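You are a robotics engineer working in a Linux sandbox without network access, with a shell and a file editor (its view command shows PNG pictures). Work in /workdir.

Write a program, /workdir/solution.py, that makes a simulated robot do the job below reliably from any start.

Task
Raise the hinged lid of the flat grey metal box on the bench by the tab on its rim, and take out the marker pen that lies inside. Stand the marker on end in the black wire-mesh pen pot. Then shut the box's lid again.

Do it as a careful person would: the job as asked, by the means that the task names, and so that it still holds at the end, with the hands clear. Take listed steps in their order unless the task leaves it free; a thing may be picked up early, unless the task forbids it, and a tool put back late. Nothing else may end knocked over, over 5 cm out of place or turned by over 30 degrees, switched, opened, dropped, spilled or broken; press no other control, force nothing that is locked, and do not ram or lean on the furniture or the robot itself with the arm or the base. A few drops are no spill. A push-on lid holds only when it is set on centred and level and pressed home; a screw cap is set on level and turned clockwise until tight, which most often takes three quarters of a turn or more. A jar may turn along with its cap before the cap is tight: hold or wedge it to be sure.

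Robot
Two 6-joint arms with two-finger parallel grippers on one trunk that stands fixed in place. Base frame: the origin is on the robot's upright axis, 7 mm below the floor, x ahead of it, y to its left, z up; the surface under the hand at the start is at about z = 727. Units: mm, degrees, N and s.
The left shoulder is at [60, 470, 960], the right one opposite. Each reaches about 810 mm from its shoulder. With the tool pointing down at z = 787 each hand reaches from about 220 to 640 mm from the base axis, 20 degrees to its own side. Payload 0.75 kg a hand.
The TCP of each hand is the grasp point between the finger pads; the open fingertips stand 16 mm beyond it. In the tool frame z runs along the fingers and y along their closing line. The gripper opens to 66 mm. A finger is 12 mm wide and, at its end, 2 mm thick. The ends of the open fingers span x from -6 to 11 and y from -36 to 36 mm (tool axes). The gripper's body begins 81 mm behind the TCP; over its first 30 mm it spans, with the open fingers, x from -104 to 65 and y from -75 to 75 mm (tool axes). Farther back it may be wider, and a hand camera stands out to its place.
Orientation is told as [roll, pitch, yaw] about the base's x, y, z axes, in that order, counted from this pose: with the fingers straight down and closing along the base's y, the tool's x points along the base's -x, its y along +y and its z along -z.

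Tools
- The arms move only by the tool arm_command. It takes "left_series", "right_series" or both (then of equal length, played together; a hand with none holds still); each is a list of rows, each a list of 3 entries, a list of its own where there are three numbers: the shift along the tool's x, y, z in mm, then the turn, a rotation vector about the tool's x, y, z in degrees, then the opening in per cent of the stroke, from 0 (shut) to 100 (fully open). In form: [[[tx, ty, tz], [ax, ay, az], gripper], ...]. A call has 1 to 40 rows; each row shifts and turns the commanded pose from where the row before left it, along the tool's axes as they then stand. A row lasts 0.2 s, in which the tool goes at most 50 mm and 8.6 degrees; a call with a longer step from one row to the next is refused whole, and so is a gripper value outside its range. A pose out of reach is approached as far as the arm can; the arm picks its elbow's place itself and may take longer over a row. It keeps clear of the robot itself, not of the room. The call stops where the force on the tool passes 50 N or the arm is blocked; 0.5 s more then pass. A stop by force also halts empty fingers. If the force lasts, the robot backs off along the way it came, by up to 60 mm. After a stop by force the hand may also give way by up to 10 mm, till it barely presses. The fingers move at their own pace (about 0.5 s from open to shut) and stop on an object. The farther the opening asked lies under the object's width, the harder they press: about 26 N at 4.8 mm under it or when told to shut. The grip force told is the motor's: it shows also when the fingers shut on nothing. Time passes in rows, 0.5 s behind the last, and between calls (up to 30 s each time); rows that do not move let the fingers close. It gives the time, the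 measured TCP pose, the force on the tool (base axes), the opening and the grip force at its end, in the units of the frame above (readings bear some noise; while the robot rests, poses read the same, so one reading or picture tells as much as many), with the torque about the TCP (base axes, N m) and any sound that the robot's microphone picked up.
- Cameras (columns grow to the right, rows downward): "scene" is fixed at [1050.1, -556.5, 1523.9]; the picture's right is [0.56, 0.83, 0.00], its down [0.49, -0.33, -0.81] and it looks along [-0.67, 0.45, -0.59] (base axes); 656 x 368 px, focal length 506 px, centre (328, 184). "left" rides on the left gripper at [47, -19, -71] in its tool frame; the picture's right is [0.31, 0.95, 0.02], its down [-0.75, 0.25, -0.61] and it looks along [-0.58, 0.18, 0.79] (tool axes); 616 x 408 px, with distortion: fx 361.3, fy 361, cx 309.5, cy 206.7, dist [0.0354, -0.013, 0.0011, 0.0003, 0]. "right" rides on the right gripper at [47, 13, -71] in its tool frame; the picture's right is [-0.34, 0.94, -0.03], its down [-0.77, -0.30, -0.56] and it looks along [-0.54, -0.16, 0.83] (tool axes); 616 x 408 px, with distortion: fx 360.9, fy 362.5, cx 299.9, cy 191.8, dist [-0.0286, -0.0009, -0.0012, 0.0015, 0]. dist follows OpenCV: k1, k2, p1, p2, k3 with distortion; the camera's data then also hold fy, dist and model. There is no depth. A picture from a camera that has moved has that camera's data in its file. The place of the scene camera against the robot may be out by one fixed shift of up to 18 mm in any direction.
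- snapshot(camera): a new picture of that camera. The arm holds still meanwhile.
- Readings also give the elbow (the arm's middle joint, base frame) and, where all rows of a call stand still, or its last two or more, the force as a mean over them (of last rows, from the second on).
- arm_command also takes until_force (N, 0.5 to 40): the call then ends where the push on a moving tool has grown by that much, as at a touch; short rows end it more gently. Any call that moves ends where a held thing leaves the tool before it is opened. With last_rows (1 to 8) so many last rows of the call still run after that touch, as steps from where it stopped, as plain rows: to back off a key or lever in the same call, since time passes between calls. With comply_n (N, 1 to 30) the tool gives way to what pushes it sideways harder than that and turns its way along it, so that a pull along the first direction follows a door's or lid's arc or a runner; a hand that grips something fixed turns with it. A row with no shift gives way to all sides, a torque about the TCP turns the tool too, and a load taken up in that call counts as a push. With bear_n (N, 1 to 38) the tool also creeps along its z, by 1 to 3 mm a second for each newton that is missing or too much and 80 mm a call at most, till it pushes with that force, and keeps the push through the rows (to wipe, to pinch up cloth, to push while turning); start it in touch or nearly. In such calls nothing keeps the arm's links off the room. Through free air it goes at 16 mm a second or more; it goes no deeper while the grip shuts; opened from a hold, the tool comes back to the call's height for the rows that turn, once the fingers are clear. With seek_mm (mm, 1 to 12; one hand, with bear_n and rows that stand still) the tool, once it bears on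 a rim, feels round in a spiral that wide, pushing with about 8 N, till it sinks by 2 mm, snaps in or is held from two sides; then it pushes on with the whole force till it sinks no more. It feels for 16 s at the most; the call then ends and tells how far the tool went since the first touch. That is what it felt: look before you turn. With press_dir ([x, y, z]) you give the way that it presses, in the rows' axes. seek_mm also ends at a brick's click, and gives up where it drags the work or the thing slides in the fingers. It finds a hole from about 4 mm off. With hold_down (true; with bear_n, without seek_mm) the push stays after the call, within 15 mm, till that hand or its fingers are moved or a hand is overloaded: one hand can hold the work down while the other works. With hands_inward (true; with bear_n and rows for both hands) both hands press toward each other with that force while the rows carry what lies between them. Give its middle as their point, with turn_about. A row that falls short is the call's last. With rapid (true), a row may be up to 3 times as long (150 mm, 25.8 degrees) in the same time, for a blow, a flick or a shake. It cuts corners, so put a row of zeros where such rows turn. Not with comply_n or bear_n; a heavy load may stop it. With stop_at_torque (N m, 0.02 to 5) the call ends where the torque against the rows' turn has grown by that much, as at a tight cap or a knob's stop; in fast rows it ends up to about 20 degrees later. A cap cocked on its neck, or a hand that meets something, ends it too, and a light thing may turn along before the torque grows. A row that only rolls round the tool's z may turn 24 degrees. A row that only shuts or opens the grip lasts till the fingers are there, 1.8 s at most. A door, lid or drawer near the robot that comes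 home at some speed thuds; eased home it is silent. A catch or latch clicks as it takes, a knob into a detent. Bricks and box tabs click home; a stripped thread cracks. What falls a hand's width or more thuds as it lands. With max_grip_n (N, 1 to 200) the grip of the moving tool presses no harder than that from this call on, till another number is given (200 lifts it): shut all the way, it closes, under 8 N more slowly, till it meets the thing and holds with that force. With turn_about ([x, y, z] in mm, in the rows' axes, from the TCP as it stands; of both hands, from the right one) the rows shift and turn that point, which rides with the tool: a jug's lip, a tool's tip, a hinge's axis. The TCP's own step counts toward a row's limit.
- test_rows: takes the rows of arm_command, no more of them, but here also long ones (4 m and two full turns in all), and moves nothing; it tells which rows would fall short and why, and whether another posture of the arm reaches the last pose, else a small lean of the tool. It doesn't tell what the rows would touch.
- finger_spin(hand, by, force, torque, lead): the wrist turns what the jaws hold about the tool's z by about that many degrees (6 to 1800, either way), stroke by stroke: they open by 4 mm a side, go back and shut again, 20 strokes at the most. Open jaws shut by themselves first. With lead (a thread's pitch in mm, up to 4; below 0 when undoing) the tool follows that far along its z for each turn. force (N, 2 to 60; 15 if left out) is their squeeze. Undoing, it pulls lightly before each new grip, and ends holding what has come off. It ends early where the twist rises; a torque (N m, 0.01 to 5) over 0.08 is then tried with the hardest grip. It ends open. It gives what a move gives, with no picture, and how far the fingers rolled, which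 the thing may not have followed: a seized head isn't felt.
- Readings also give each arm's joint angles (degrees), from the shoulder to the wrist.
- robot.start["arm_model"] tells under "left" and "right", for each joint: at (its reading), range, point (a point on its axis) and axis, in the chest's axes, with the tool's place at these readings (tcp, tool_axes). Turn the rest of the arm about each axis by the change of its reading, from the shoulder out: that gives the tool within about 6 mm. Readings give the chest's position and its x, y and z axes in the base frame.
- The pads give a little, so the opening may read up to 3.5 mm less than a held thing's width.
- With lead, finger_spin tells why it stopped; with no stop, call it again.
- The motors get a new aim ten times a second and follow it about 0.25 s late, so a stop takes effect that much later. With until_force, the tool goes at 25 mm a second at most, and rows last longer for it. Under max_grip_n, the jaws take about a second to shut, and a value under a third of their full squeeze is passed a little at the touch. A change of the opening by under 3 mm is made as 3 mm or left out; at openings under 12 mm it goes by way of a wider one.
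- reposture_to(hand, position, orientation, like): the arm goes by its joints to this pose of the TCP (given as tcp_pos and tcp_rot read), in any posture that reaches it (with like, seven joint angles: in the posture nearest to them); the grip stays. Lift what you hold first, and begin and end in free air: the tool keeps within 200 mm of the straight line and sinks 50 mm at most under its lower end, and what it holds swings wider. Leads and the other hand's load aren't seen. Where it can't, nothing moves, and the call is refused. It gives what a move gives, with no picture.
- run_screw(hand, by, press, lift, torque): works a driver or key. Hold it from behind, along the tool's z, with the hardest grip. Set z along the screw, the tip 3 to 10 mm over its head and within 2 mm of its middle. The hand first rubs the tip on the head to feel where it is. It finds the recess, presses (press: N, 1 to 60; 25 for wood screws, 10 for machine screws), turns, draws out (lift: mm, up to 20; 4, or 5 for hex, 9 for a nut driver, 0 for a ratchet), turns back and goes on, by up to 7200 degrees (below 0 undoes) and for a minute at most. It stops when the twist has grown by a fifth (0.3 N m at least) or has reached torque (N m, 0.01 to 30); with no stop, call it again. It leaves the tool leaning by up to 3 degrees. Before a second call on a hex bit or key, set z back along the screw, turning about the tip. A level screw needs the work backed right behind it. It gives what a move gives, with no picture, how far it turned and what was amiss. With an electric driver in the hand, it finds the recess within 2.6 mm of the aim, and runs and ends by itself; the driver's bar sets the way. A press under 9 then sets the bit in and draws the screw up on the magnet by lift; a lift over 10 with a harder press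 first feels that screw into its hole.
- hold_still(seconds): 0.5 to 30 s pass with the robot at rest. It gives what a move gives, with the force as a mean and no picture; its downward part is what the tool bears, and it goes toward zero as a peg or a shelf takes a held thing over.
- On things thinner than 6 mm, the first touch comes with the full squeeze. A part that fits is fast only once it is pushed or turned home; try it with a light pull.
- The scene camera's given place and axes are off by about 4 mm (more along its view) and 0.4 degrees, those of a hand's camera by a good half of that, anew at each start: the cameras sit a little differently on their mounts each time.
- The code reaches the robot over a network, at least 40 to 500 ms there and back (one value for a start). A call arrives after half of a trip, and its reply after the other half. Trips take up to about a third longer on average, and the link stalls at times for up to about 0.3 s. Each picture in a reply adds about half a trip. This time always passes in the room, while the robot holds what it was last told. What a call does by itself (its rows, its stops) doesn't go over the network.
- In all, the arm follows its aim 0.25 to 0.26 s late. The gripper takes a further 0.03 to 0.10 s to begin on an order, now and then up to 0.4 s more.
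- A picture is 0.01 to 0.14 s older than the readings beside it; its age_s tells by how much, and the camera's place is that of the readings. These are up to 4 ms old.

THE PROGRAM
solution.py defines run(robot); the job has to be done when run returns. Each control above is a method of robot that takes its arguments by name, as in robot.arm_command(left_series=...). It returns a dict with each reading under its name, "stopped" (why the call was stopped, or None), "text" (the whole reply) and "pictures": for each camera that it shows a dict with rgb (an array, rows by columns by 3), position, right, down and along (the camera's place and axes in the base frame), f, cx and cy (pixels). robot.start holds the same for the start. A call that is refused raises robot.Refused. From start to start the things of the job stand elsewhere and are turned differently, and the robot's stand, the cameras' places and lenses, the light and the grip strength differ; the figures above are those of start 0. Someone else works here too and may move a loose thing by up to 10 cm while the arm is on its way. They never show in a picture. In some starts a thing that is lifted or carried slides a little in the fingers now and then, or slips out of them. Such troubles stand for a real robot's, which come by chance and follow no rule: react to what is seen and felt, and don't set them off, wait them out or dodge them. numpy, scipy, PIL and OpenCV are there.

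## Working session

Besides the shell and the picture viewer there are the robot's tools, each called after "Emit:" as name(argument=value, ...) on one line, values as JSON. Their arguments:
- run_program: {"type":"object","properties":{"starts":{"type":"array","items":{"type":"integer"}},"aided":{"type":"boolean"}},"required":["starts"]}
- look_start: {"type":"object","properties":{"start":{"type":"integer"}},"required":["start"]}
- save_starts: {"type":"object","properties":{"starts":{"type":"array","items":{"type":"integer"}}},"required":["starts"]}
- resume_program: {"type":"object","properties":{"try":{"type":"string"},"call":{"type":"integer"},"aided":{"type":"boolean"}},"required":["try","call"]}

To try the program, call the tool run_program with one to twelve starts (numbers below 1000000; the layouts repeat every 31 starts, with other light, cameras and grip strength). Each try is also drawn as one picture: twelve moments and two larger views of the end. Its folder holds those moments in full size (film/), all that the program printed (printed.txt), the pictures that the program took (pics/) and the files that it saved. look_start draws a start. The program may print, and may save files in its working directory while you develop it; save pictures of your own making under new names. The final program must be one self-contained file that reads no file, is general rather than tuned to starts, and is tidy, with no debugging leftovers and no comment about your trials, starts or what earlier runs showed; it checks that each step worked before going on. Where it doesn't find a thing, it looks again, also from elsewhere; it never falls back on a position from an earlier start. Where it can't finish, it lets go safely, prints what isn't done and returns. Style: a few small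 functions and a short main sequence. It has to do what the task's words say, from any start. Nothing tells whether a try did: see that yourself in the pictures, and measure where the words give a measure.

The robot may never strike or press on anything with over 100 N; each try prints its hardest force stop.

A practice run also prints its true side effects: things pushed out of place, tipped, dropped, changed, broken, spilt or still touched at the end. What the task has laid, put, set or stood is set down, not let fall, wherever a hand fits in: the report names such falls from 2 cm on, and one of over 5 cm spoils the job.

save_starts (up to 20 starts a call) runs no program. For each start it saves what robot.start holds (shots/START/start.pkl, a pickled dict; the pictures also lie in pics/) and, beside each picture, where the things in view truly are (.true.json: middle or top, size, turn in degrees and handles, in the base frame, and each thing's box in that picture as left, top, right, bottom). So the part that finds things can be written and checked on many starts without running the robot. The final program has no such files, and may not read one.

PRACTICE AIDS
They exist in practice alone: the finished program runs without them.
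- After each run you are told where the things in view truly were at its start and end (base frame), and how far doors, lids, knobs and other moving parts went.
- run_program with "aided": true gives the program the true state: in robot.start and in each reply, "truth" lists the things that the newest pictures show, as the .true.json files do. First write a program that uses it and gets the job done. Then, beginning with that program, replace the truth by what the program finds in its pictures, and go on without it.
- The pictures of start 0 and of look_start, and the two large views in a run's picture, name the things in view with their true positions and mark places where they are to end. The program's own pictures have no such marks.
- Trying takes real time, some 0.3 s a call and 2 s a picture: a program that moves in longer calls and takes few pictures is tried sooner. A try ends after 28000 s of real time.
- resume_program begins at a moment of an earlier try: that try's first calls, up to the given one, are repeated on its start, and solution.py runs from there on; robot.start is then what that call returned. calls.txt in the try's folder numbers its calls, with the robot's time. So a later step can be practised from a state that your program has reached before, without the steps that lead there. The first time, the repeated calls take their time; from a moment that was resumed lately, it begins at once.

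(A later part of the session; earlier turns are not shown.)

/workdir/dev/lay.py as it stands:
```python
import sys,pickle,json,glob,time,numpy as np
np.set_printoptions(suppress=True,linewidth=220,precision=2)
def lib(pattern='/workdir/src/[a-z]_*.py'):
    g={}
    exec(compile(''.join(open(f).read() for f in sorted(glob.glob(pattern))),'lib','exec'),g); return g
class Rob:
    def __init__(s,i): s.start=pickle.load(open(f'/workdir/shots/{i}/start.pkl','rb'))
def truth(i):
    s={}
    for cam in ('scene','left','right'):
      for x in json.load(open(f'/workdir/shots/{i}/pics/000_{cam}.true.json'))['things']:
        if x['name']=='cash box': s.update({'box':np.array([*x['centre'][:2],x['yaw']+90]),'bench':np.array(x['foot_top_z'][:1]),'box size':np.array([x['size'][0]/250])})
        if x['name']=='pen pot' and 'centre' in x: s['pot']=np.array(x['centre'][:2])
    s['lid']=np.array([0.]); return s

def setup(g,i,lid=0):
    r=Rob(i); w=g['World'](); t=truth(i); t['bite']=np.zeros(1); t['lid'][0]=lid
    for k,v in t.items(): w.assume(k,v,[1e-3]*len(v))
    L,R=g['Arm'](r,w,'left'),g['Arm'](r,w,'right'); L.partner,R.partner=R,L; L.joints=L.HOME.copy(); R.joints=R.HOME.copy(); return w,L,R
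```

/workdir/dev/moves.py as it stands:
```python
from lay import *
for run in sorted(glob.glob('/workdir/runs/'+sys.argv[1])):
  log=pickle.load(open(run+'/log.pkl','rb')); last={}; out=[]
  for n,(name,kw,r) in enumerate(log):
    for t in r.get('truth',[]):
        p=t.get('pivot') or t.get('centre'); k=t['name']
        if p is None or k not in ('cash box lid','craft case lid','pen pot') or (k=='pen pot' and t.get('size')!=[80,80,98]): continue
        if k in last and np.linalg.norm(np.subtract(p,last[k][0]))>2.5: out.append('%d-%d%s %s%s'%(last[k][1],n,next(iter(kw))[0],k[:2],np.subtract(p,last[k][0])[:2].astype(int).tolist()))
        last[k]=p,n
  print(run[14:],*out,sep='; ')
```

Emit:
run_program(starts=[23,24,25,26,27,28,29], aided=true)

```text
start 23: the program ran to its end; ended at 238 s after 102 calls; force stops 0; side effects: none; picture: runs/027_start23/film.png
truly, at the start (base frame, mm): cash box lid middle [453.0, 69.0, 781.0], turned to -0.0 degrees (shut 0.0, open 105.0); pen pot middle [328.0, -233.0, 761.0], turned -99.0 degrees; orange clasp middle [487.0, -387.0, 755.0], turned to -0.0 degrees (shut 0.0, open 80.0); orange carrying handle middle [553.0, -379.0, 782.0], turned to -0.0 degrees (shut 0.0, open 95.0); craft case lid middle [542.0, -380.0, 771.0], turned to -0.0 degrees (shut 0.0, open 112.0); craft case middle [541.0, -380.0, 738.0], turned -83.0 degrees; cash box middle [457.0, 69.0, 736.0], turned -88.0 degrees; card trimming middle [633.0, -267.0, 714.0], turned 72.0 degrees; beige film offcut middle [624.0, -293.0, 712.0], its own corners [[615.0, -280.0, 712.0], [621.0, -309.0, 712.0], [634.0, -306.0, 712.0], [628.0, -277.0, 712.0]], 100% lying open; card trimming middle [651.0, -254.0, 714.0], turned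 36.0 degrees; pink film offcut middle [631.0, -324.0, 712.0], its own corners [[624.0, -317.0, 712.0], [627.0, -334.0, 712.0], [638.0, -331.0, 712.0], [634.0, -315.0, 712.0]], 100% lying open; card trimming middle [650.0, -292.0, 714.0], turned -12.0 degrees; card trimming middle [662.0, -277.0, 714.0], turned -45.0 degrees; cream film offcut middle [637.0, -345.0, 717.0], its own corners [[651.0, -345.0, 714.0], [630.0, -335.0, 717.0], [629.0, -340.0, 724.0], [650.0, -349.0, 722.0]], 86% lying open; green film offcut middle [664.0, -284.0, 713.0], its own corners [[644.0, -267.0, 713.0], [657.0, -308.0, 712.0], [683.0, -301.0, 715.0], [670.0, -259.0, 712.0]], 100% lying open; card trimming middle [655.0, -302.0, 714.0], turned -47.0 degrees
truly, at the end (base frame, mm): cash box lid middle [460.0, 68.0, 781.0], turned to -0.0 degrees (shut 0.0, open 105.0); marker pen middle [330.0, -230.0, 783.0], turned 1.0 degrees; pen pot top [328.0, -233.0, 716.0], turned -99.0 degrees; orange clasp middle [487.0, -387.0, 755.0], turned to -0.0 degrees (shut 0.0, open 80.0); orange carrying handle middle [553.0, -379.0, 782.0], turned to -0.0 degrees (shut 0.0, open 95.0); craft case lid middle [542.0, -380.0, 771.0], turned to -0.0 degrees (shut 0.0, open 112.0); pen pot middle [328.0, -233.0, 761.0], turned -99.0 degrees
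truly, parts that move: cash box lid turns from 0 (shut) to 105 (open) degrees: -0 at the start, -0 to 105 on the way, -0 at the end; orange clasp turns from 0 (shut) to 80 (open) degrees: -0 at the start, -0 to -0 on the way, -0 at the end; orange carrying handle turns from 0 (shut) to 95 (open) degrees: -0 at the start, -0 to -0 on the way, -0 at the end; craft case lid turns from 0 (shut) to 112 (open) degrees: -0 at the start, -0 to -0 on the way, -0 at the end

start 24: the program ran to its end; ended at 251 s after 100 calls; force stops 0; side effects: none; picture: runs/027_start24/film.png
truly, at the start (base frame, mm): cash box lid middle [431.0, 131.0, 802.0], turned to -0.0 degrees (shut 0.0, open 105.0); pen pot middle [363.0, -229.0, 776.0], turned 18.0 degrees; cash box middle [435.0, 130.0, 753.0], turned -102.0 degrees; orange clasp middle [468.0, -290.0, 770.0], turned to -0.0 degrees (shut 0.0, open 80.0); orange carrying handle middle [534.0, -289.0, 797.0], turned to -0.0 degrees (shut 0.0, open 95.0); craft case lid middle [523.0, -289.0, 786.0], turned to -0.0 degrees (shut 0.0, open 112.0); craft case middle [521.0, -289.0, 753.0], turned -90.0 degrees; card trimming middle [616.0, -212.0, 729.0], turned 71.0 degrees; card trimming middle [633.0, -199.0, 729.0], turned 36.0 degrees
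truly, at the end (base frame, mm): cash box lid middle [451.0, 126.0, 802.0], turned to -0.0 degrees (shut 0.0, open 105.0); marker pen middle [368.0, -234.0, 798.0], turned 40.0 degrees; orange clasp middle [468.0, -290.0, 770.0], turned to -0.0 degrees (shut 0.0, open 80.0); orange carrying handle middle [534.0, -289.0, 797.0], turned to -0.0 degrees (shut 0.0, open 95.0); pen pot middle [363.0, -229.0, 776.0], turned 18.0 degrees; craft case lid middle [523.0, -289.0, 786.0], turned to -0.0 degrees (shut 0.0, open 112.0)
truly, parts that move: cash box lid turns from 0 (shut) to 105 (open) degrees: -0 at the start, -0 to 105 on the way, -0 at the end; orange clasp turns from 0 (shut) to 80 (open) degrees: -0 at the start, -0 to -0 on the way, -0 at the end; orange carrying handle turns from 0 (shut) to 95 (open) degrees: -0 at the start, -0 to -0 on the way, -0 at the end; craft case lid turns from 0 (shut) to 112 (open) degrees: -0 at the start, -0 to -0 on the way, -0 at the end

start 25: the program ran to its end; ended at 253 s after 100 calls; force stops 0; side effects: none; picture: runs/027_start25/film.png
truly, at the start (base frame, mm): cash box lid middle [392.0, -24.0, 787.0], turned to -0.0 degrees (shut 0.0, open 105.0); orange carrying handle middle [418.0, -425.0, 781.0], turned to -0.0 degrees (shut 0.0, open 95.0); craft case lid middle [408.0, -422.0, 770.0], turned to -0.0 degrees (shut 0.0, open 112.0); orange clasp middle [354.0, -410.0, 754.0], turned to -0.0 degrees (shut 0.0, open 80.0); pen pot middle [244.0, -241.0, 760.0], turned -76.0 degrees; craft case middle [406.0, -422.0, 737.0], turned -103.0 degrees; cash box middle [396.0, -25.0, 738.0], turned -102.0 degrees; card trimming middle [508.0, -358.0, 713.0], turned 60.0 degrees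; beige film offcut middle [494.0, -381.0, 711.0], its own corners [[487.0, -367.0, 711.0], [487.0, -396.0, 711.0], [501.0, -396.0, 711.0], [500.0, -367.0, 711.0]], 100% lying open; card trimming middle [527.0, -349.0, 713.0], turned 25.0 degrees; pink film offcut middle [494.0, -413.0, 711.0], its own corners [[488.0, -405.0, 711.0], [489.0, -422.0, 711.0], [499.0, -422.0, 711.0], [499.0, -405.0, 711.0]], 100% lying open; card trimming middle [519.0, -385.0, 713.0], turned -26.0 degrees; cream film offcut middle [496.0, -435.0, 716.0], its own corners [[510.0, -437.0, 713.0], [490.0, -424.0, 716.0], [489.0, -429.0, 723.0], [508.0, -441.0, 721.0]], 86% lying open; card trimming middle [534.0, -373.0, 713.0], turned -57.0 degrees; green film offcut middle [534.0, -380.0, 712.0], its own corners [[518.0, -359.0, 712.0], [523.0, -402.0, 711.0], [549.0, -401.0, 714.0], [545.0, -357.0, 711.0]], 100% lying open; card trimming middle [522.0, -399.0, 713.0], turned -24.0 degrees
truly, at the end (base frame, mm): cash box lid middle [405.0, -31.0, 787.0], turned to -0.0 degrees (shut 0.0, open 105.0); marker pen middle [250.0, -242.0, 782.0], turned 158.0 degrees; pen pot top [244.0, -241.0, 715.0], turned -76.0 degrees; orange carrying handle middle [418.0, -425.0, 781.0], turned to -0.0 degrees (shut 0.0, open 95.0); craft case lid middle [408.0, -422.0, 770.0], turned to -0.0 degrees (shut 0.0, open 112.0); orange clasp middle [354.0, -410.0, 754.0], turned to -0.0 degrees (shut 0.0, open 80.0); craft case middle [406.0, -422.0, 737.0], turned -103.0 degrees; pen pot middle [244.0, -241.0, 760.0], turned -76.0 degrees
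truly, parts that move: cash box lid turns from 0 (shut) to 105 (open) degrees: -0 at the start, -0 to 105 on the way, -0 at the end; orange carrying handle turns from 0 (shut) to 95 (open) degrees: -0 at the start, -0 to -0 on the way, -0 at the end; craft case lid turns from 0 (shut) to 112 (open) degrees: -0 at the start, -0 to -0 on the way, -0 at the end; orange clasp turns from 0 (shut) to 80 (open) degrees: -0 at the start, -0 to -0 on the way, -0 at the end

start 26: the program ran to its end; ended at 323 s after 117 calls; force stops 0; side effects: none; picture: runs/027_start26/film.png
truly, at the start (base frame, mm): cash box lid middle [411.0, -30.0, 788.0], turned to -0.0 degrees (shut 0.0, open 105.0); pen pot top [303.0, -194.0, 720.0], turned 100.0 degrees; pen pot middle [303.0, -194.0, 765.0], turned 100.0 degrees; orange clasp middle [360.0, -466.0, 759.0], turned to -0.0 degrees (shut 0.0, open 80.0); orange carrying handle middle [422.0, -490.0, 786.0], turned to -0.0 degrees (shut 0.0, open 95.0); craft case lid middle [412.0, -486.0, 775.0], turned to -0.0 degrees (shut 0.0, open 112.0); cash box middle [414.0, -31.0, 742.0], turned -101.0 degrees; card trimming middle [527.0, -354.0, 718.0], turned 60.0 degrees; beige film offcut middle [513.0, -377.0, 716.0], its own corners [[506.0, -363.0, 716.0], [507.0, -392.0, 716.0], [520.0, -392.0, 716.0], [519.0, -362.0, 716.0]], 100% lying open; card trimming middle [546.0, -344.0, 719.0], turned 25.0 degrees; pink film offcut middle [513.0, -409.0, 716.0], its own corners [[508.0, -401.0, 716.0], [508.0, -418.0, 716.0], [519.0, -417.0, 716.0], [518.0, -400.0, 716.0]], 100% lying open; craft case middle [410.0, -485.0, 742.0], turned -112.0 degrees; card trimming middle [539.0, -380.0, 718.0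], turned -26.0 degrees; card trimming middle [553.0, -368.0, 718.0], turned -57.0 degrees; green film offcut middle [553.0, -375.0, 717.0], its own corners [[538.0, -355.0, 717.0], [542.0, -397.0, 716.0], [569.0, -396.0, 719.0], [564.0, -352.0, 716.0]], 100% lying open; cream film offcut middle [516.0, -430.0, 721.0], its own corners [[529.0, -433.0, 719.0], [510.0, -420.0, 721.0], [509.0, -425.0, 728.0], [527.0, -437.0, 726.0]], 86% lying open
truly, at the end (base frame, mm): cash box lid middle [418.0, -33.0, 788.0], turned to -0.0 degrees (shut 0.0, open 105.0); marker pen middle [310.0, -177.0, 787.0], turned -106.0 degrees; pen pot top [303.0, -194.0, 720.0], turned 100.0 degrees; craft case lid middle [412.0, -486.0, 775.0], turned to -0.0 degrees (shut 0.0, open 112.0); craft case middle [410.0, -485.0, 742.0], turned -112.0 degrees; pen pot middle [303.0, -194.0, 765.0], turned 100.0 degrees
truly, parts that move: cash box lid turns from 0 (shut) to 105 (open) degrees: -0 at the start, -0 to 105 on the way, -0 at the end; orange clasp turns from 0 (shut) to 80 (open) degrees: -0 at the start, -0 to -0 on the way, -0 at the end; orange carrying handle turns from 0 (shut) to 95 (open) degrees: -0 at the start, -0 to -0 on the way, -0 at the end; craft case lid turns from 0 (shut) to 112 (open) degrees: -0 at the start, -0 to -0 on the way, -0 at the end
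trying to stand the marker in the pot: the marker has moved

start 27: the program ran to its end; ended at 250 s after 101 calls; force stops 0; side effects: none; picture: runs/027_start27/film.png
truly, at the start (base frame, mm): cash box lid middle [387.0, 11.0, 795.0], turned to -0.0 degrees (shut 0.0, open 105.0); pen pot top [277.0, -356.0, 722.0], turned -56.0 degrees; cash box middle [391.0, 10.0, 745.0], turned -97.0 degrees; pen pot middle [277.0, -356.0, 767.0], turned -56.0 degrees; orange carrying handle middle [413.0, -397.0, 788.0], turned to -0.0 degrees (shut 0.0, open 95.0); craft case lid middle [402.0, -397.0, 777.0], turned to -0.0 degrees (shut 0.0, open 112.0); orange clasp middle [347.0, -400.0, 761.0], turned to -0.0 degrees (shut 0.0, open 80.0); craft case middle [400.0, -397.0, 744.0], turned -87.0 degrees
truly, at the end (base frame, mm): cash box lid middle [388.0, 11.0, 795.0], turned to -0.0 degrees (shut 0.0, open 105.0); marker pen middle [283.0, -350.0, 789.0], turned 85.0 degrees; pen pot top [277.0, -356.0, 722.0], turned -56.0 degrees; orange carrying handle middle [413.0, -397.0, 788.0], turned to -0.0 degrees (shut 0.0, open 95.0); craft case lid middle [402.0, -397.0, 777.0], turned to -0.0 degrees (shut 0.0, open 112.0); pen pot middle [277.0, -356.0, 767.0], turned -56.0 degrees; craft case middle [400.0, -397.0, 744.0], turned -87.0 degrees; cream film offcut middle [495.0, -414.0, 723.0], its own corners [[509.0, -417.0, 720.0], [490.0, -404.0, 723.0], [489.0, -409.0, 730.0], [507.0, -421.0, 728.0]], 86% lying open; pink film offcut middle [493.0, -393.0, 718.0], its own corners [[487.0, -385.0, 718.0], [488.0, -401.0, 718.0], [498.0, -401.0, 718.0], [498.0, -384.0, 718.0]], 100% lying open
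truly, parts that move: cash box lid turns from 0 (shut) to 105 (open) degrees: -0 at the start, -0 to 105 on the way, -0 at the end; orange carrying handle turns from 0 (shut) to 95 (open) degrees: -0 at the start, -0 to -0 on the way, -0 at the end; craft case lid turns from 0 (shut) to 112 (open) degrees: -0 at the start, -0 to -0 on the way, -0 at the end; orange clasp turns from 0 (shut) to 80 (open) degrees: -0 at the start, -0 to -0 on the way, -0 at the end

start 28: the program ran to its end; ended at 245 s after 98 calls; force stops 0; side effects: none; picture: runs/027_start28/film.png
truly, at the start (base frame, mm): cash box lid middle [426.0, -3.0, 798.0], turned to -0.0 degrees (shut 0.0, open 105.0); pen pot top [333.0, -282.0, 732.0], turned -26.0 degrees; pen pot middle [333.0, -282.0, 777.0], turned -26.0 degrees; orange carrying handle middle [476.0, -423.0, 799.0], turned to -0.0 degrees (shut 0.0, open 95.0); craft case lid middle [467.0, -428.0, 788.0], turned to -0.0 degrees (shut 0.0, open 112.0); cash box middle [429.0, -2.0, 753.0], turned -74.0 degrees; orange clasp middle [418.0, -455.0, 772.0], turned to -0.0 degrees (shut 0.0, open 80.0); craft case middle [465.0, -429.0, 754.0], turned -61.0 degrees; card trimming middle [582.0, -357.0, 730.0], turned 64.0 degrees; card trimming middle [601.0, -347.0, 731.0], turned 28.0 degrees; beige film offcut middle [570.0, -382.0, 729.0], its own corners [[562.0, -367.0, 729.0], [565.0, -397.0, 729.0], [578.0, -396.0, 729.0], [575.0, -366.0, 729.0]], 100% lying open; card trimming middle [596.0, -383.0, 730.0], turned -22.0 degrees; card trimming middle [609.0, -370.0, 731.0], turned -54.0 degrees; pink film offcut middle [572.0, -413.0, 729.0], its own corners [[566.0, -406.0, 729.0], [567.0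, -422.0, 729.0], [578.0, -421.0, 729.0], [577.0, -405.0, 729.0]], 100% lying open; green film offcut middle [610.0, -378.0, 729.0], its own corners [[593.0, -358.0, 730.0], [601.0, -400.0, 729.0], [626.0, -397.0, 731.0], [620.0, -354.0, 729.0]], 100% lying open; card trimming middle [600.0, -397.0, 731.0], turned -20.0 degrees
truly, at the end (base frame, mm): cash box lid middle [444.0, 6.0, 798.0], turned to -0.0 degrees (shut 0.0, open 105.0); marker pen middle [334.0, -282.0, 800.0], turned 31.0 degrees; orange carrying handle middle [476.0, -423.0, 799.0], turned to -0.0 degrees (shut 0.0, open 95.0); craft case lid middle [467.0, -428.0, 788.0], turned to -0.0 degrees (shut 0.0, open 112.0); orange clasp middle [418.0, -455.0, 772.0], turned to -0.0 degrees (shut 0.0, open 80.0); pen pot middle [333.0, -282.0, 777.0], turned -26.0 degrees; craft case middle [465.0, -429.0, 754.0], turned -61.0 degrees
truly, parts that move: cash box lid turns from 0 (shut) to 105 (open) degrees: -0 at the start, -0 to 105 on the way, -0 at the end; orange carrying handle turns from 0 (shut) to 95 (open) degrees: -0 at the start, -0 to -0 on the way, -0 at the end; craft case lid turns from 0 (shut) to 112 (open) degrees: -0 at the start, -0 to -0 on the way, -0 at the end; orange clasp turns from 0 (shut) to 80 (open) degrees: -0 at the start, -0 to -0 on the way, -0 at the end

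start 29: the program ran to its end; ended at 308 s after 120 calls; force stops 0; side effects: none; picture: runs/027_start29/film.png
truly, at the start (base frame, mm): cash box lid middle [417.0, -22.0, 797.0], turned to -0.0 degrees (shut 0.0, open 105.0); pen pot middle [275.0, -371.0, 776.0], turned -139.0 degrees; cash box middle [421.0, -23.0, 752.0], turned -106.0 degrees; orange clasp middle [402.0, -478.0, 770.0], turned to -0.0 degrees (shut 0.0, open 80.0); craft case lid middle [457.0, -480.0, 786.0], turned to -0.0 degrees (shut 0.0, open 112.0); craft case middle [455.0, -480.0, 753.0], turned -92.0 degrees; card trimming middle [558.0, -377.0, 728.0], turned 62.0 degrees; beige film offcut middle [545.0, -401.0, 727.0], its own corners [[537.0, -387.0, 727.0], [539.0, -416.0, 727.0], [552.0, -416.0, 727.0], [551.0, -386.0, 727.0]], 100% lying open; card trimming middle [578.0, -367.0, 729.0], turned 26.0 degrees; pink film offcut middle [546.0, -433.0, 727.0], its own corners [[540.0, -425.0, 727.0], [541.0, -442.0, 727.0], [551.0, -441.0, 727.0], [551.0, -424.0, 727.0]], 100% lying open; card trimming middle [570.0, -404.0, 729.0], turned -24.0 degrees; card trimming middle [585.0, -391.0, 729.0], turned -56.0 degrees; green film offcut middle [585.0, -399.0, 727.0], its own corners [[569.0, -378.0, 728.0], [575.0, -421.0, 727.0], [601.0, -419.0, 729.0], [596.0, -375.0, 727.0]], 100% lying open; cream film offcut middle [549.0, -454.0, 732.0], its own corners [[562.0, -457.0, 729.0], [543.0, -444.0, 732.0], [542.0, -449.0, 739.0], [560.0, -460.0, 737.0]], 86% lying open; card trimming middle [574.0, -418.0, 729.0], turned -22.0 degrees; card trimming middle [559.0, -438.0, 729.0], turned -27.0 degrees
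truly, at the end (base frame, mm): cash box lid middle [424.0, -23.0, 797.0], turned to -0.0 degrees (shut 0.0, open 105.0); marker pen middle [273.0, -354.0, 797.0], turned 102.0 degrees; pen pot top [275.0, -371.0, 731.0], turned -139.0 degrees; orange carrying handle middle [468.0, -480.0, 797.0], turned to -0.0 degrees (shut 0.0, open 95.0); craft case lid middle [457.0, -480.0, 786.0], turned to -0.0 degrees (shut 0.0, open 112.0); pen pot middle [275.0, -371.0, 776.0], turned -139.0 degrees; orange clasp middle [402.0, -478.0, 770.0], turned to -0.0 degrees (shut 0.0, open 80.0); craft case middle [455.0, -480.0, 753.0], turned -92.0 degrees
truly, parts that move: cash box lid turns from 0 (shut) to 105 (open) degrees: -0 at the start, -0 to 105 on the way, -0 at the end; orange clasp turns from 0 (shut) to 80 (open) degrees: -0 at the start, -0 to -0 on the way, -0 at the end; craft case lid turns from 0 (shut) to 112 (open) degrees: -0 at the start, -0 to -0 on the way, -0 at the end; orange carrying handle turns from 0 (shut) to 95 (open) degrees: -0 at the start, -0 to -0 on the way, -0 at the end
trying to stand the marker in the pot: the marker has moved
```

```bash
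cd /workdir && ls && ls src dev && wc -l src/*.py && cat dev/build.sh && python3 dev/moves.py '027*' 2>&1 | tail -60
```

```text
dev
pics
runs
shots
solution.py
src
start0
view
dev:
base0.py
brief.sh
build.sh
cal.pkl
cal2.pkl
calls.sh
ed.py
exp1.py
exp2.py
exp3.py
exp4.py
filt.py
fits.py
kin.py
lay.py
lead.py
leads.pkl
mont.py
moves.py
per.py
pics.py
pinch.py
pots.py
replay.py
sel.py
show.sh
sol007.py
sol011.py
sol012.py
sol013.py
sol016.py
sol018.py
sol019.py
sol021.py
sol022.py
sol023.py
sol024.py
sol025.py
sol027.py
summ.py
t1.py
t10.py
t11.py
t12.py
t13.py
t14.py
t15.py
t16.py
t17.py
t18.py
t19.py
t2.py
t20.py
t21.py
t22.py
t23.py
t24.py
t25.py
t26.py
t27.py
t28.py
t29.py
t3.py
t30.py
t31.py
t32.py
t33.py
t34.py
t35.py
t36.py
t37.py
t38.py
t39.py
t4.py
t40.py
t41.py
t5.py
t6.py
t7.py
t8.py
t9.py
util.py
vis0.py
wrap.py
x_drop.py
x_touch.py
x_wall.py
z.py

src:
a_geom.py
b_shapes.py
c_vision.py
d_arm.py
e_find.py
f_lid.py
g_marker.py
h_main.py
  107 src/a_geom.py
   67 src/b_shapes.py
  171 src/c_vision.py
  230 src/d_arm.py
  124 src/e_find.py
  139 src/f_lid.py
  257 src/g_marker.py
   57 src/h_main.py
 1152 total
cd /workdir; cat src/[a-z]_*.py dev/wrap.py > solution.py; python3 -c "import solution"
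027_start23; 86-87l ca[5, -1]
027_start24; 17-18l ca[3, -2]; 21-22l ca[3, -1]; 83-84l ca[11, -5]
027_start25; 21-22l ca[3, -2]; 84-85l ca[8, -5]
027_start26
027_start27
027_start28; 45-46r ca[3, 2]; 46-47r ca[2, 2]; 47-48r ca[2, 2]; 72-73l ca[-3, -1]; 74-75l ca[-3, 0]; 81-82l ca[14, 3]
027_start29
```

```bash
cd /workdir && cat src/[a-c]_*.py
```

```text
"""Take the marker out of the lidded box, stand it in the pen pot and shut the box."""
import re
from collections import namedtuple
from contextlib import suppress
from copy import copy, deepcopy
from itertools import accumulate, product

import cv2
import numpy as np
from numpy.linalg import inv, norm
from scipy.linalg import block_diag
from scipy.optimize import least_squares
from scipy.spatial.distance import cdist

# Nominal sizes in mm. The box's axes: x toward the hinge, y along it, z up from the bench.
BODY = (-84, -125, 0), (84, 125, 53)
WALLS = (-83, -124, -999), (83, 124, 999)
LID = (-84, -125, 53.3), (84, 125, 79)
TAB = (-97.6, -34.5, 53.4), (-84, 34.5, 59.7)
HINGE = (86, 0, 53.3)
LID_OPEN = 105
POT_RADIUS, POT_HEIGHT = 40, 98
FLOOR = 4
MARKER_RADIUS, MARKER_LENGTH = 9, 135
TRUNK = (-200, -620, 772), (175, 620, 835)
ARM_BERTH = 110
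PADS = np.array([2., 0., 9.])
UP = np.array([0., 0., 1.])

Fit = namedtuple('Fit', 'score evidence mean cov')
Marker = namedtuple('Marker', 'score middle axis')
Plan = namedtuple('Plan', 'cost angles')
Choice = namedtuple('Choice', 'cost grasp angles')
Hold = namedtuple('Hold', 'angles opening')


class Failed(Exception):
    """A step could not be done."""


# ---------------------------------------------------------------- geometry

def pose(shift=(0, 0, 0), turn=(0, 0, 0), about=(0, 0, 0)):
    """Transform that turns (rotation vector, degrees) about a point and then shifts."""
    T = np.eye(4)
    T[:3, :3] = cv2.Rodrigues(np.radians(np.array(turn, float)))[0]
    T[:3, 3] = np.add(shift, about) - T[:3, :3] @ about
    return T


def frame(origin, z, y):
    """Pose with the given z axis, and its y axis as near to y as can be."""
    T, x = pose(origin), unit(np.cross(y, z))
    T[:3, :3] = np.c_[x, np.cross(unit(z), x), unit(z)]
    return T


def turn_of(T):
    return np.degrees(cv2.Rodrigues(T[:3, :3])[0].ravel())


def change(A, B):
    """Shift and turn (base axes) that lead from one pose to another."""
    return np.r_[B[:3, 3] - A[:3, 3], turn_of(B[:3, :3] @ A[:3, :3].T)]


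def apply(T, points):
    return np.asarray(points, float) @ T[:3, :3].T + T[:3, 3]


def unit(v):
    return np.asarray(v, float) / norm(v, axis=-1, keepdims=True)


def outline(corners, spacing):
    """Edge samples along a polyline; each is a point and a second one just beyond it."""
    samples, corners = [], np.array(corners, float)
    for a, b in zip(corners, corners[1:]):
        n = max(1, round(norm(b - a) / spacing))
        samples += [a + np.outer([t, t + 0.01], b - a) / n for t in np.arange(n) + 0.5]
    return np.array(samples)


def rim(block, level, spacing):
    """Edge samples round the bottom (level 0) or top (level 1) of a block."""
    (x0, y0, _), (x1, y1, _) = block
    z = block[level][2]
    return outline([(x0, y0, z), (x1, y0, z), (x1, y1, z), (x0, y1, z), (x0, y0, z)], spacing)


def ring(radius, height):
    return outline([(radius * np.cos(a), radius * np.sin(a), height) for a in np.linspace(0, 2 * np.pi, 40)], 9)


def distance(points, block):
    """Signed distance of points from a block."""
    d = np.maximum(block[0] - points, points - block[1])
    return norm(np.maximum(d, 0), axis=-1) + np.minimum(d.max(-1), 0)


def hidden(points, eye, block):
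    """Which points a block hides from the eye, or shows only at a grazing angle."""
    way = unit(eye - points) + 1e-9
    a, b = (np.subtract(block[0], 1) - points) / way, (np.add(block[1], 1) - points) / way
    return np.maximum(np.minimum(a, b).max(-1), 8) < np.maximum(a, b).min(-1)


# ---------------------------------------------------------------- shapes of the things

def box_pose(s):
    x, y, yaw = s['box']
    return pose((x, y, s['bench'][0]), (0, 0, yaw)) @ np.diag([*s['box size']] * 3 + [1])


def lid_pose(s):
    return box_pose(s) @ pose(turn=(0, s['lid'][0], 0), about=HINGE)


def box_blocks(s):
    return [(box_pose(s), BODY), (lid_pose(s), LID), (lid_pose(s), TAB)]


def free_room(s, other_arm):
    """A function that tells how far points are from the bench, the pot's wall, the box and the rest of the robot."""
    body, lid, bench = inv(box_pose(s)), inv(lid_pose(s)), s['bench'][0]

    def room(points):
        height = points[:, 2] - bench
        wall = np.hypot(norm(points[:, :2] - s['pot'], axis=1) - POT_RADIUS + 1, np.maximum(height - POT_HEIGHT, 0))
        tray = np.maximum(distance(apply(body, points), BODY), -1 - distance(apply(body, points), WALLS))
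        return np.min([height, wall - 2, tray, distance(apply(lid, points), LID), distance(points, TRUNK),
                       cdist(points, other_arm).min(1) - ARM_BERTH], axis=0)

    return room


LID_EDGES = np.concatenate([rim(LID, 1, 9), rim(LID, 0, 14), rim(TAB, 1, 6)])
BODY_EDGES = rim(BODY, 1, 9)
POT_EDGES = np.concatenate([ring(POT_RADIUS, POT_HEIGHT - 2), ring(POT_RADIUS - 4, POT_HEIGHT - 2),
                            ring(POT_RADIUS - 1, 2)])


def is_open(s):
    return s['lid'][0] > LID_OPEN / 2


def box_edges(s):
    return np.concatenate([apply(lid_pose(s), LID_EDGES)] + [apply(box_pose(s), BODY_EDGES)] * int(is_open(s)))


def pot_edges(s):
    return POT_EDGES + np.r_[s['pot'], s['bench']]


def ends_of(middle, axis):
    return np.array([middle + end * MARKER_LENGTH / 2 * axis for end in (-1, 1)])


def finger(sign, width, length, margin=0):
    """Corners of a finger in tool axes: four at its tip, and four so far behind it."""
    return np.array([[(x, sign * (width / 2 + y), 16 - back)
                      for x in (-3 - 0.35 * back - margin, 7 + 0.19 * back + margin)
                      for y in (0.11 * back - margin, 1.7 + 0.48 * back + margin)]
                     for back in (-margin, length)])


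def finger_edges(width):
    edges = []
    for sign in (-1, 1):
        tip, root = finger(sign, width, 36)
        edges += [outline([root[0], tip[0], tip[2], root[2]], 3), outline([tip[3], root[3]], 3)]
    return np.concatenate(edges)


# ---------------------------------------------------------------- seeing

class View:
    """A picture with its lens, its edges by direction, and its camera's pose for a given state."""
    DIRECTIONS = 12

    def __init__(self, picture, camera):
        self.camera, self.rgb = camera, picture['rgb']
        self.focal = np.array([picture['f'], picture.get('fy', picture['f'])])
        self.centre = np.array([picture['cx'], picture['cy']])
        self.lens = picture.get('dist', np.zeros(5))
        self.free = np.pad(np.ones(np.subtract(self.rgb.shape[:2], 6), np.uint8), 3)
        self.tone = cv2.GaussianBlur(np.log(self.rgb.astype(np.float32) + 25), (0, 0), 0.9)
        gx, gy = cv2.Sobel(self.tone, -1, 1, 0) / 8, cv2.Sobel(self.tone, -1, 0, 1) / 8
        self.slopes = np.dstack([(gx * gx).mean(2), (gx * gy).mean(2), (gy * gy).mean(2)])
        self.trace_edges(1, 0.004)

    def trace_edges(self, clutter, grain):
        """Rate each pixel as an edge of each direction, against the slopes around it and the picture's grain."""
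        xx, xy, yy = cv2.split(cv2.GaussianBlur(self.slopes, (0, 0), 0.8))
        level = clutter * cv2.GaussianBlur(np.sqrt(xx + yy), (0, 0), 5) + grain
        self.edges = [(((yy - xx) * np.cos(a) - 2 * xy * np.sin(a) - 0.6 * (xx + yy)) / (1.6 * level ** 2))
                      .clip(0, 1).astype(np.float32)
                      for a in np.arange(self.DIRECTIONS) * 2 * np.pi / self.DIRECTIONS]
        self.spread = {}

    def project(self, points):
        """Pixels of points given in the camera's axes."""
        xy = points[..., :2] / np.maximum(points[..., 2:], 1)
        r2 = np.minimum((xy ** 2).sum(-1, keepdims=True), 2)
        k1, k2, p1, p2, _ = self.lens
        bent = xy * (1 + k1 * r2 + k2 * r2 ** 2 + 2 * xy.clip(-2, 2) @ [[p2], [p1]]) + r2 * [p2, p1]
        return bent * self.focal + self.centre

    def cover(self, points):
        """Leave out what a convex body (camera's axes) covers."""
        cv2.fillConvexPoly(self.free, cv2.convexHull(self.project(points).astype(np.int32)), 0)

    def index(self, pixels):
        x, y = np.moveaxis(np.rint(pixels.clip(0, np.subtract(self.free.shape[::-1], 1))).astype(int), -1, 0)
        return y, x

    def support(self, samples, reach, unseen=0.3):
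        """For each edge sample, how well (0 to 1) an edge of its direction shows within reach pixels."""
        if reach not in self.spread:
            disc = cv2.getStructuringElement(cv2.MORPH_ELLIPSE, (2 * reach + 1,) * 2)
            self.spread[reach] = np.array([cv2.GaussianBlur(cv2.dilate(e * self.free, disc), (0, 0), 0.6 * reach)
                                           for e in self.edges])
        pixels = self.project(samples)
        way = pixels[..., 1, :] - pixels[..., 0, :]
        kind = np.rint(np.arctan2(way[..., 1], way[..., 0]) * self.DIRECTIONS / np.pi).astype(int)
        y, x = self.index(pixels[..., 0, :])
        return np.where(self.free[y, x], self.spread[reach][kind % self.DIRECTIONS, y, x], unseen)

    def nearest_edges(self, samples, reach):
        """The edge pixel across each sample, and the edge's normal weighted by its trustworthiness."""
        pixels, each = self.project(samples), np.arange(len(samples))
        normal = unit(pixels[:, 1] - pixels[:, 0] + 1e-9) @ [[0, 1], [-1, 0]]
        steps = np.arange(-reach, reach + 0.1, 0.25)
        line = (pixels[:, :1].clip(-99, 9999) + steps[:, None] * normal[:, None]).astype(np.float32)
        xx, xy, yy = cv2.split(cv2.remap(self.slopes, line, None, cv2.INTER_CUBIC))
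        nx, ny = normal.T[:, :, None]
        strength = np.sqrt(np.maximum(5 * (xx * nx * nx + 2 * xy * nx * ny + yy * ny * ny) - 4 * (xx + yy), 0))
        best = (strength * np.exp(-0.7 * (steps / reach) ** 2)).argmax(1)
        usable = self.free[self.index(line)].all(1) & (np.abs(steps[best]) < reach)
        blur = 1 + 0.5 * self.focal[0] / np.maximum(samples[:, 0, 2], 30)
        return line[each, best], normal * (usable * np.minimum(strength[each, best] / 0.03, 1) / blur)[:, None]


class World:
    """Gaussian belief about the things and about the errors of the arms and cameras."""

    def __init__(self):
        self.slots, self.mean, self.cov = {}, np.zeros(0), np.zeros((0, 0))
        self.random = np.random.default_rng(0)

    def assume(self, name, mean, spread):
        """Set some values anew, independent of all that is known."""
        if name not in self.slots:
            self.slots[name] = slice(len(self.mean), len(self.mean) + len(spread))
            self.mean, self.cov = np.r_[self.mean, spread], block_diag(self.cov, np.diag(spread))
        slot = self.slots[name]
        self.mean[slot], self.cov[slot], self.cov[:, slot] = mean, 0, 0
        self.loosen(name, spread)

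    def loosen(self, name, spread):
        self.cov[self.slots[name], self.slots[name]] += np.diag(np.square(spread))

    def state(self, values=None):
        return {name: (self.mean if values is None else values)[slot].copy() for name, slot in self.slots.items()}

    def fit(self, view, shape, occluders=box_blocks, tries=4000, fewest=25):
        """Match a shape's edges to a view: the belief that would follow, and the share of edges found."""
        self.assume('wobble', 0, [0.5] * 3 + [0.1] * 3)
        root = np.linalg.cholesky(self.cov + 1e-10 * np.eye(len(self.mean)))

        def seen(z):
            s = self.state(self.mean + root @ z)
            return apply(inv(view.camera(s)), shape(s))

        def linearise(z):
            s = self.state(self.mean + root @ z)
            points, eye = shape(s)[:, 0], view.camera(s)[:3, 3]
            shown = np.ones(len(points), bool)
            for T, block in occluders(s):
                shown &= ~hidden(apply(inv(T), points), apply(inv(T), eye), block)
            samples, shown[0] = seen(z), True
            return samples[shown], np.array([seen(z + e / 100) - samples for e in np.eye(len(z))])[:, shown] * 100

        fits = []
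        for z in self.search(view, *linearise(np.zeros(len(root))), tries):
            for reach in (6, 3, 2):
                samples, slope = linearise(z)
                z, samples, information = self.refine(view, samples, slope, z, reach)
            found = np.where(samples[:, 0, 2] < 120, view.support(samples, 3, np.nan), view.support(samples, 1, np.nan))
            score = np.nansum(found) / max(np.isfinite(found).sum(), fewest) - 0.004 * z @ z
            evidence = np.nansum(found - 0.3) - z @ z / 2
            fits.append(Fit(score, evidence, self.mean + root @ z, root @ inv(information) @ root.T))
        return max(fits, key=lambda fit: fit.score)

    def search(self, view, samples, slope, tries):
        """Coarse to fine random search over the belief; gives the few best deviations from it."""
        thin = len(samples) // 120 + 1
        samples, slope = samples[::thin], slope[:, ::thin]
        moves = view.project(samples[:, 0] + slope[:, :, 0] / 100) - view.project(samples[:, 0])
        moves = moves.clip(-2, 2).reshape(len(slope), -1) * 100 / np.sqrt(len(samples))
        modes, size, _ = np.linalg.svd(moves, full_matrices=False)
        modes, size = modes[:, :8], size[:8] + 1e-6
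        slope = np.tensordot(modes.T, slope, 1)

        def rate(z, reach):
            return view.support(samples + np.tensordot(z, slope, 1), reach).mean(-1) - 0.004 * (z ** 2).sum(-1)

        z = self.random.normal(size=(tries, len(size))) * np.minimum(size / 4, 1.2)
        for reach, keep in ((10, 80), (5, 40), (3, 16), (1, 6)):
            z = z[np.argsort(-rate(z, reach))[:keep]]
            for _ in range(6):
                near = z[:, None] + self.random.normal(size=(keep, 16, len(size))) * np.minimum(reach / size, 1) / 2
                near[:, 0] = z
                z = near[np.arange(keep), rate(near, reach).argmax(1)]
        return z[np.argsort(-rate(z, 1))[:3]] @ modes.T

    @staticmethod
    def refine(view, samples, slope, z, reach):
        """Draw the samples onto the nearest edges by robust least squares."""
        edge, normal = view.nearest_edges(samples, reach)
        for _ in range(4):
            pixels = view.project(samples[:, 0])
            miss = ((pixels - edge) * normal).sum(-1)
            J = ((view.project(samples[:, 0] + slope[:, :, 0] / 100) - pixels) * normal).sum(-1) * 100
            weighted = J / (1 + (2 * miss) ** 2)
            information = weighted @ J.T + np.eye(len(z))
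            step = -np.linalg.solve(information, weighted @ miss + z)
            z, samples = z + step, samples + np.tensordot(step, slope, 1)
        return z, samples, information

    def accept(self, fit, least=0.5):
        if fit.score >= least:
            self.mean, self.cov = fit.mean, fit.cov
        return fit.score >= least


def camera_pose(picture):
    return frame(picture['position'], picture['along'], picture['down'])


def scene_view(reply):
    picture = reply['pictures']['scene']
    return View(picture, lambda s: camera_pose(picture) @ pose(*s['scene camera'].reshape(2, 3)))
```

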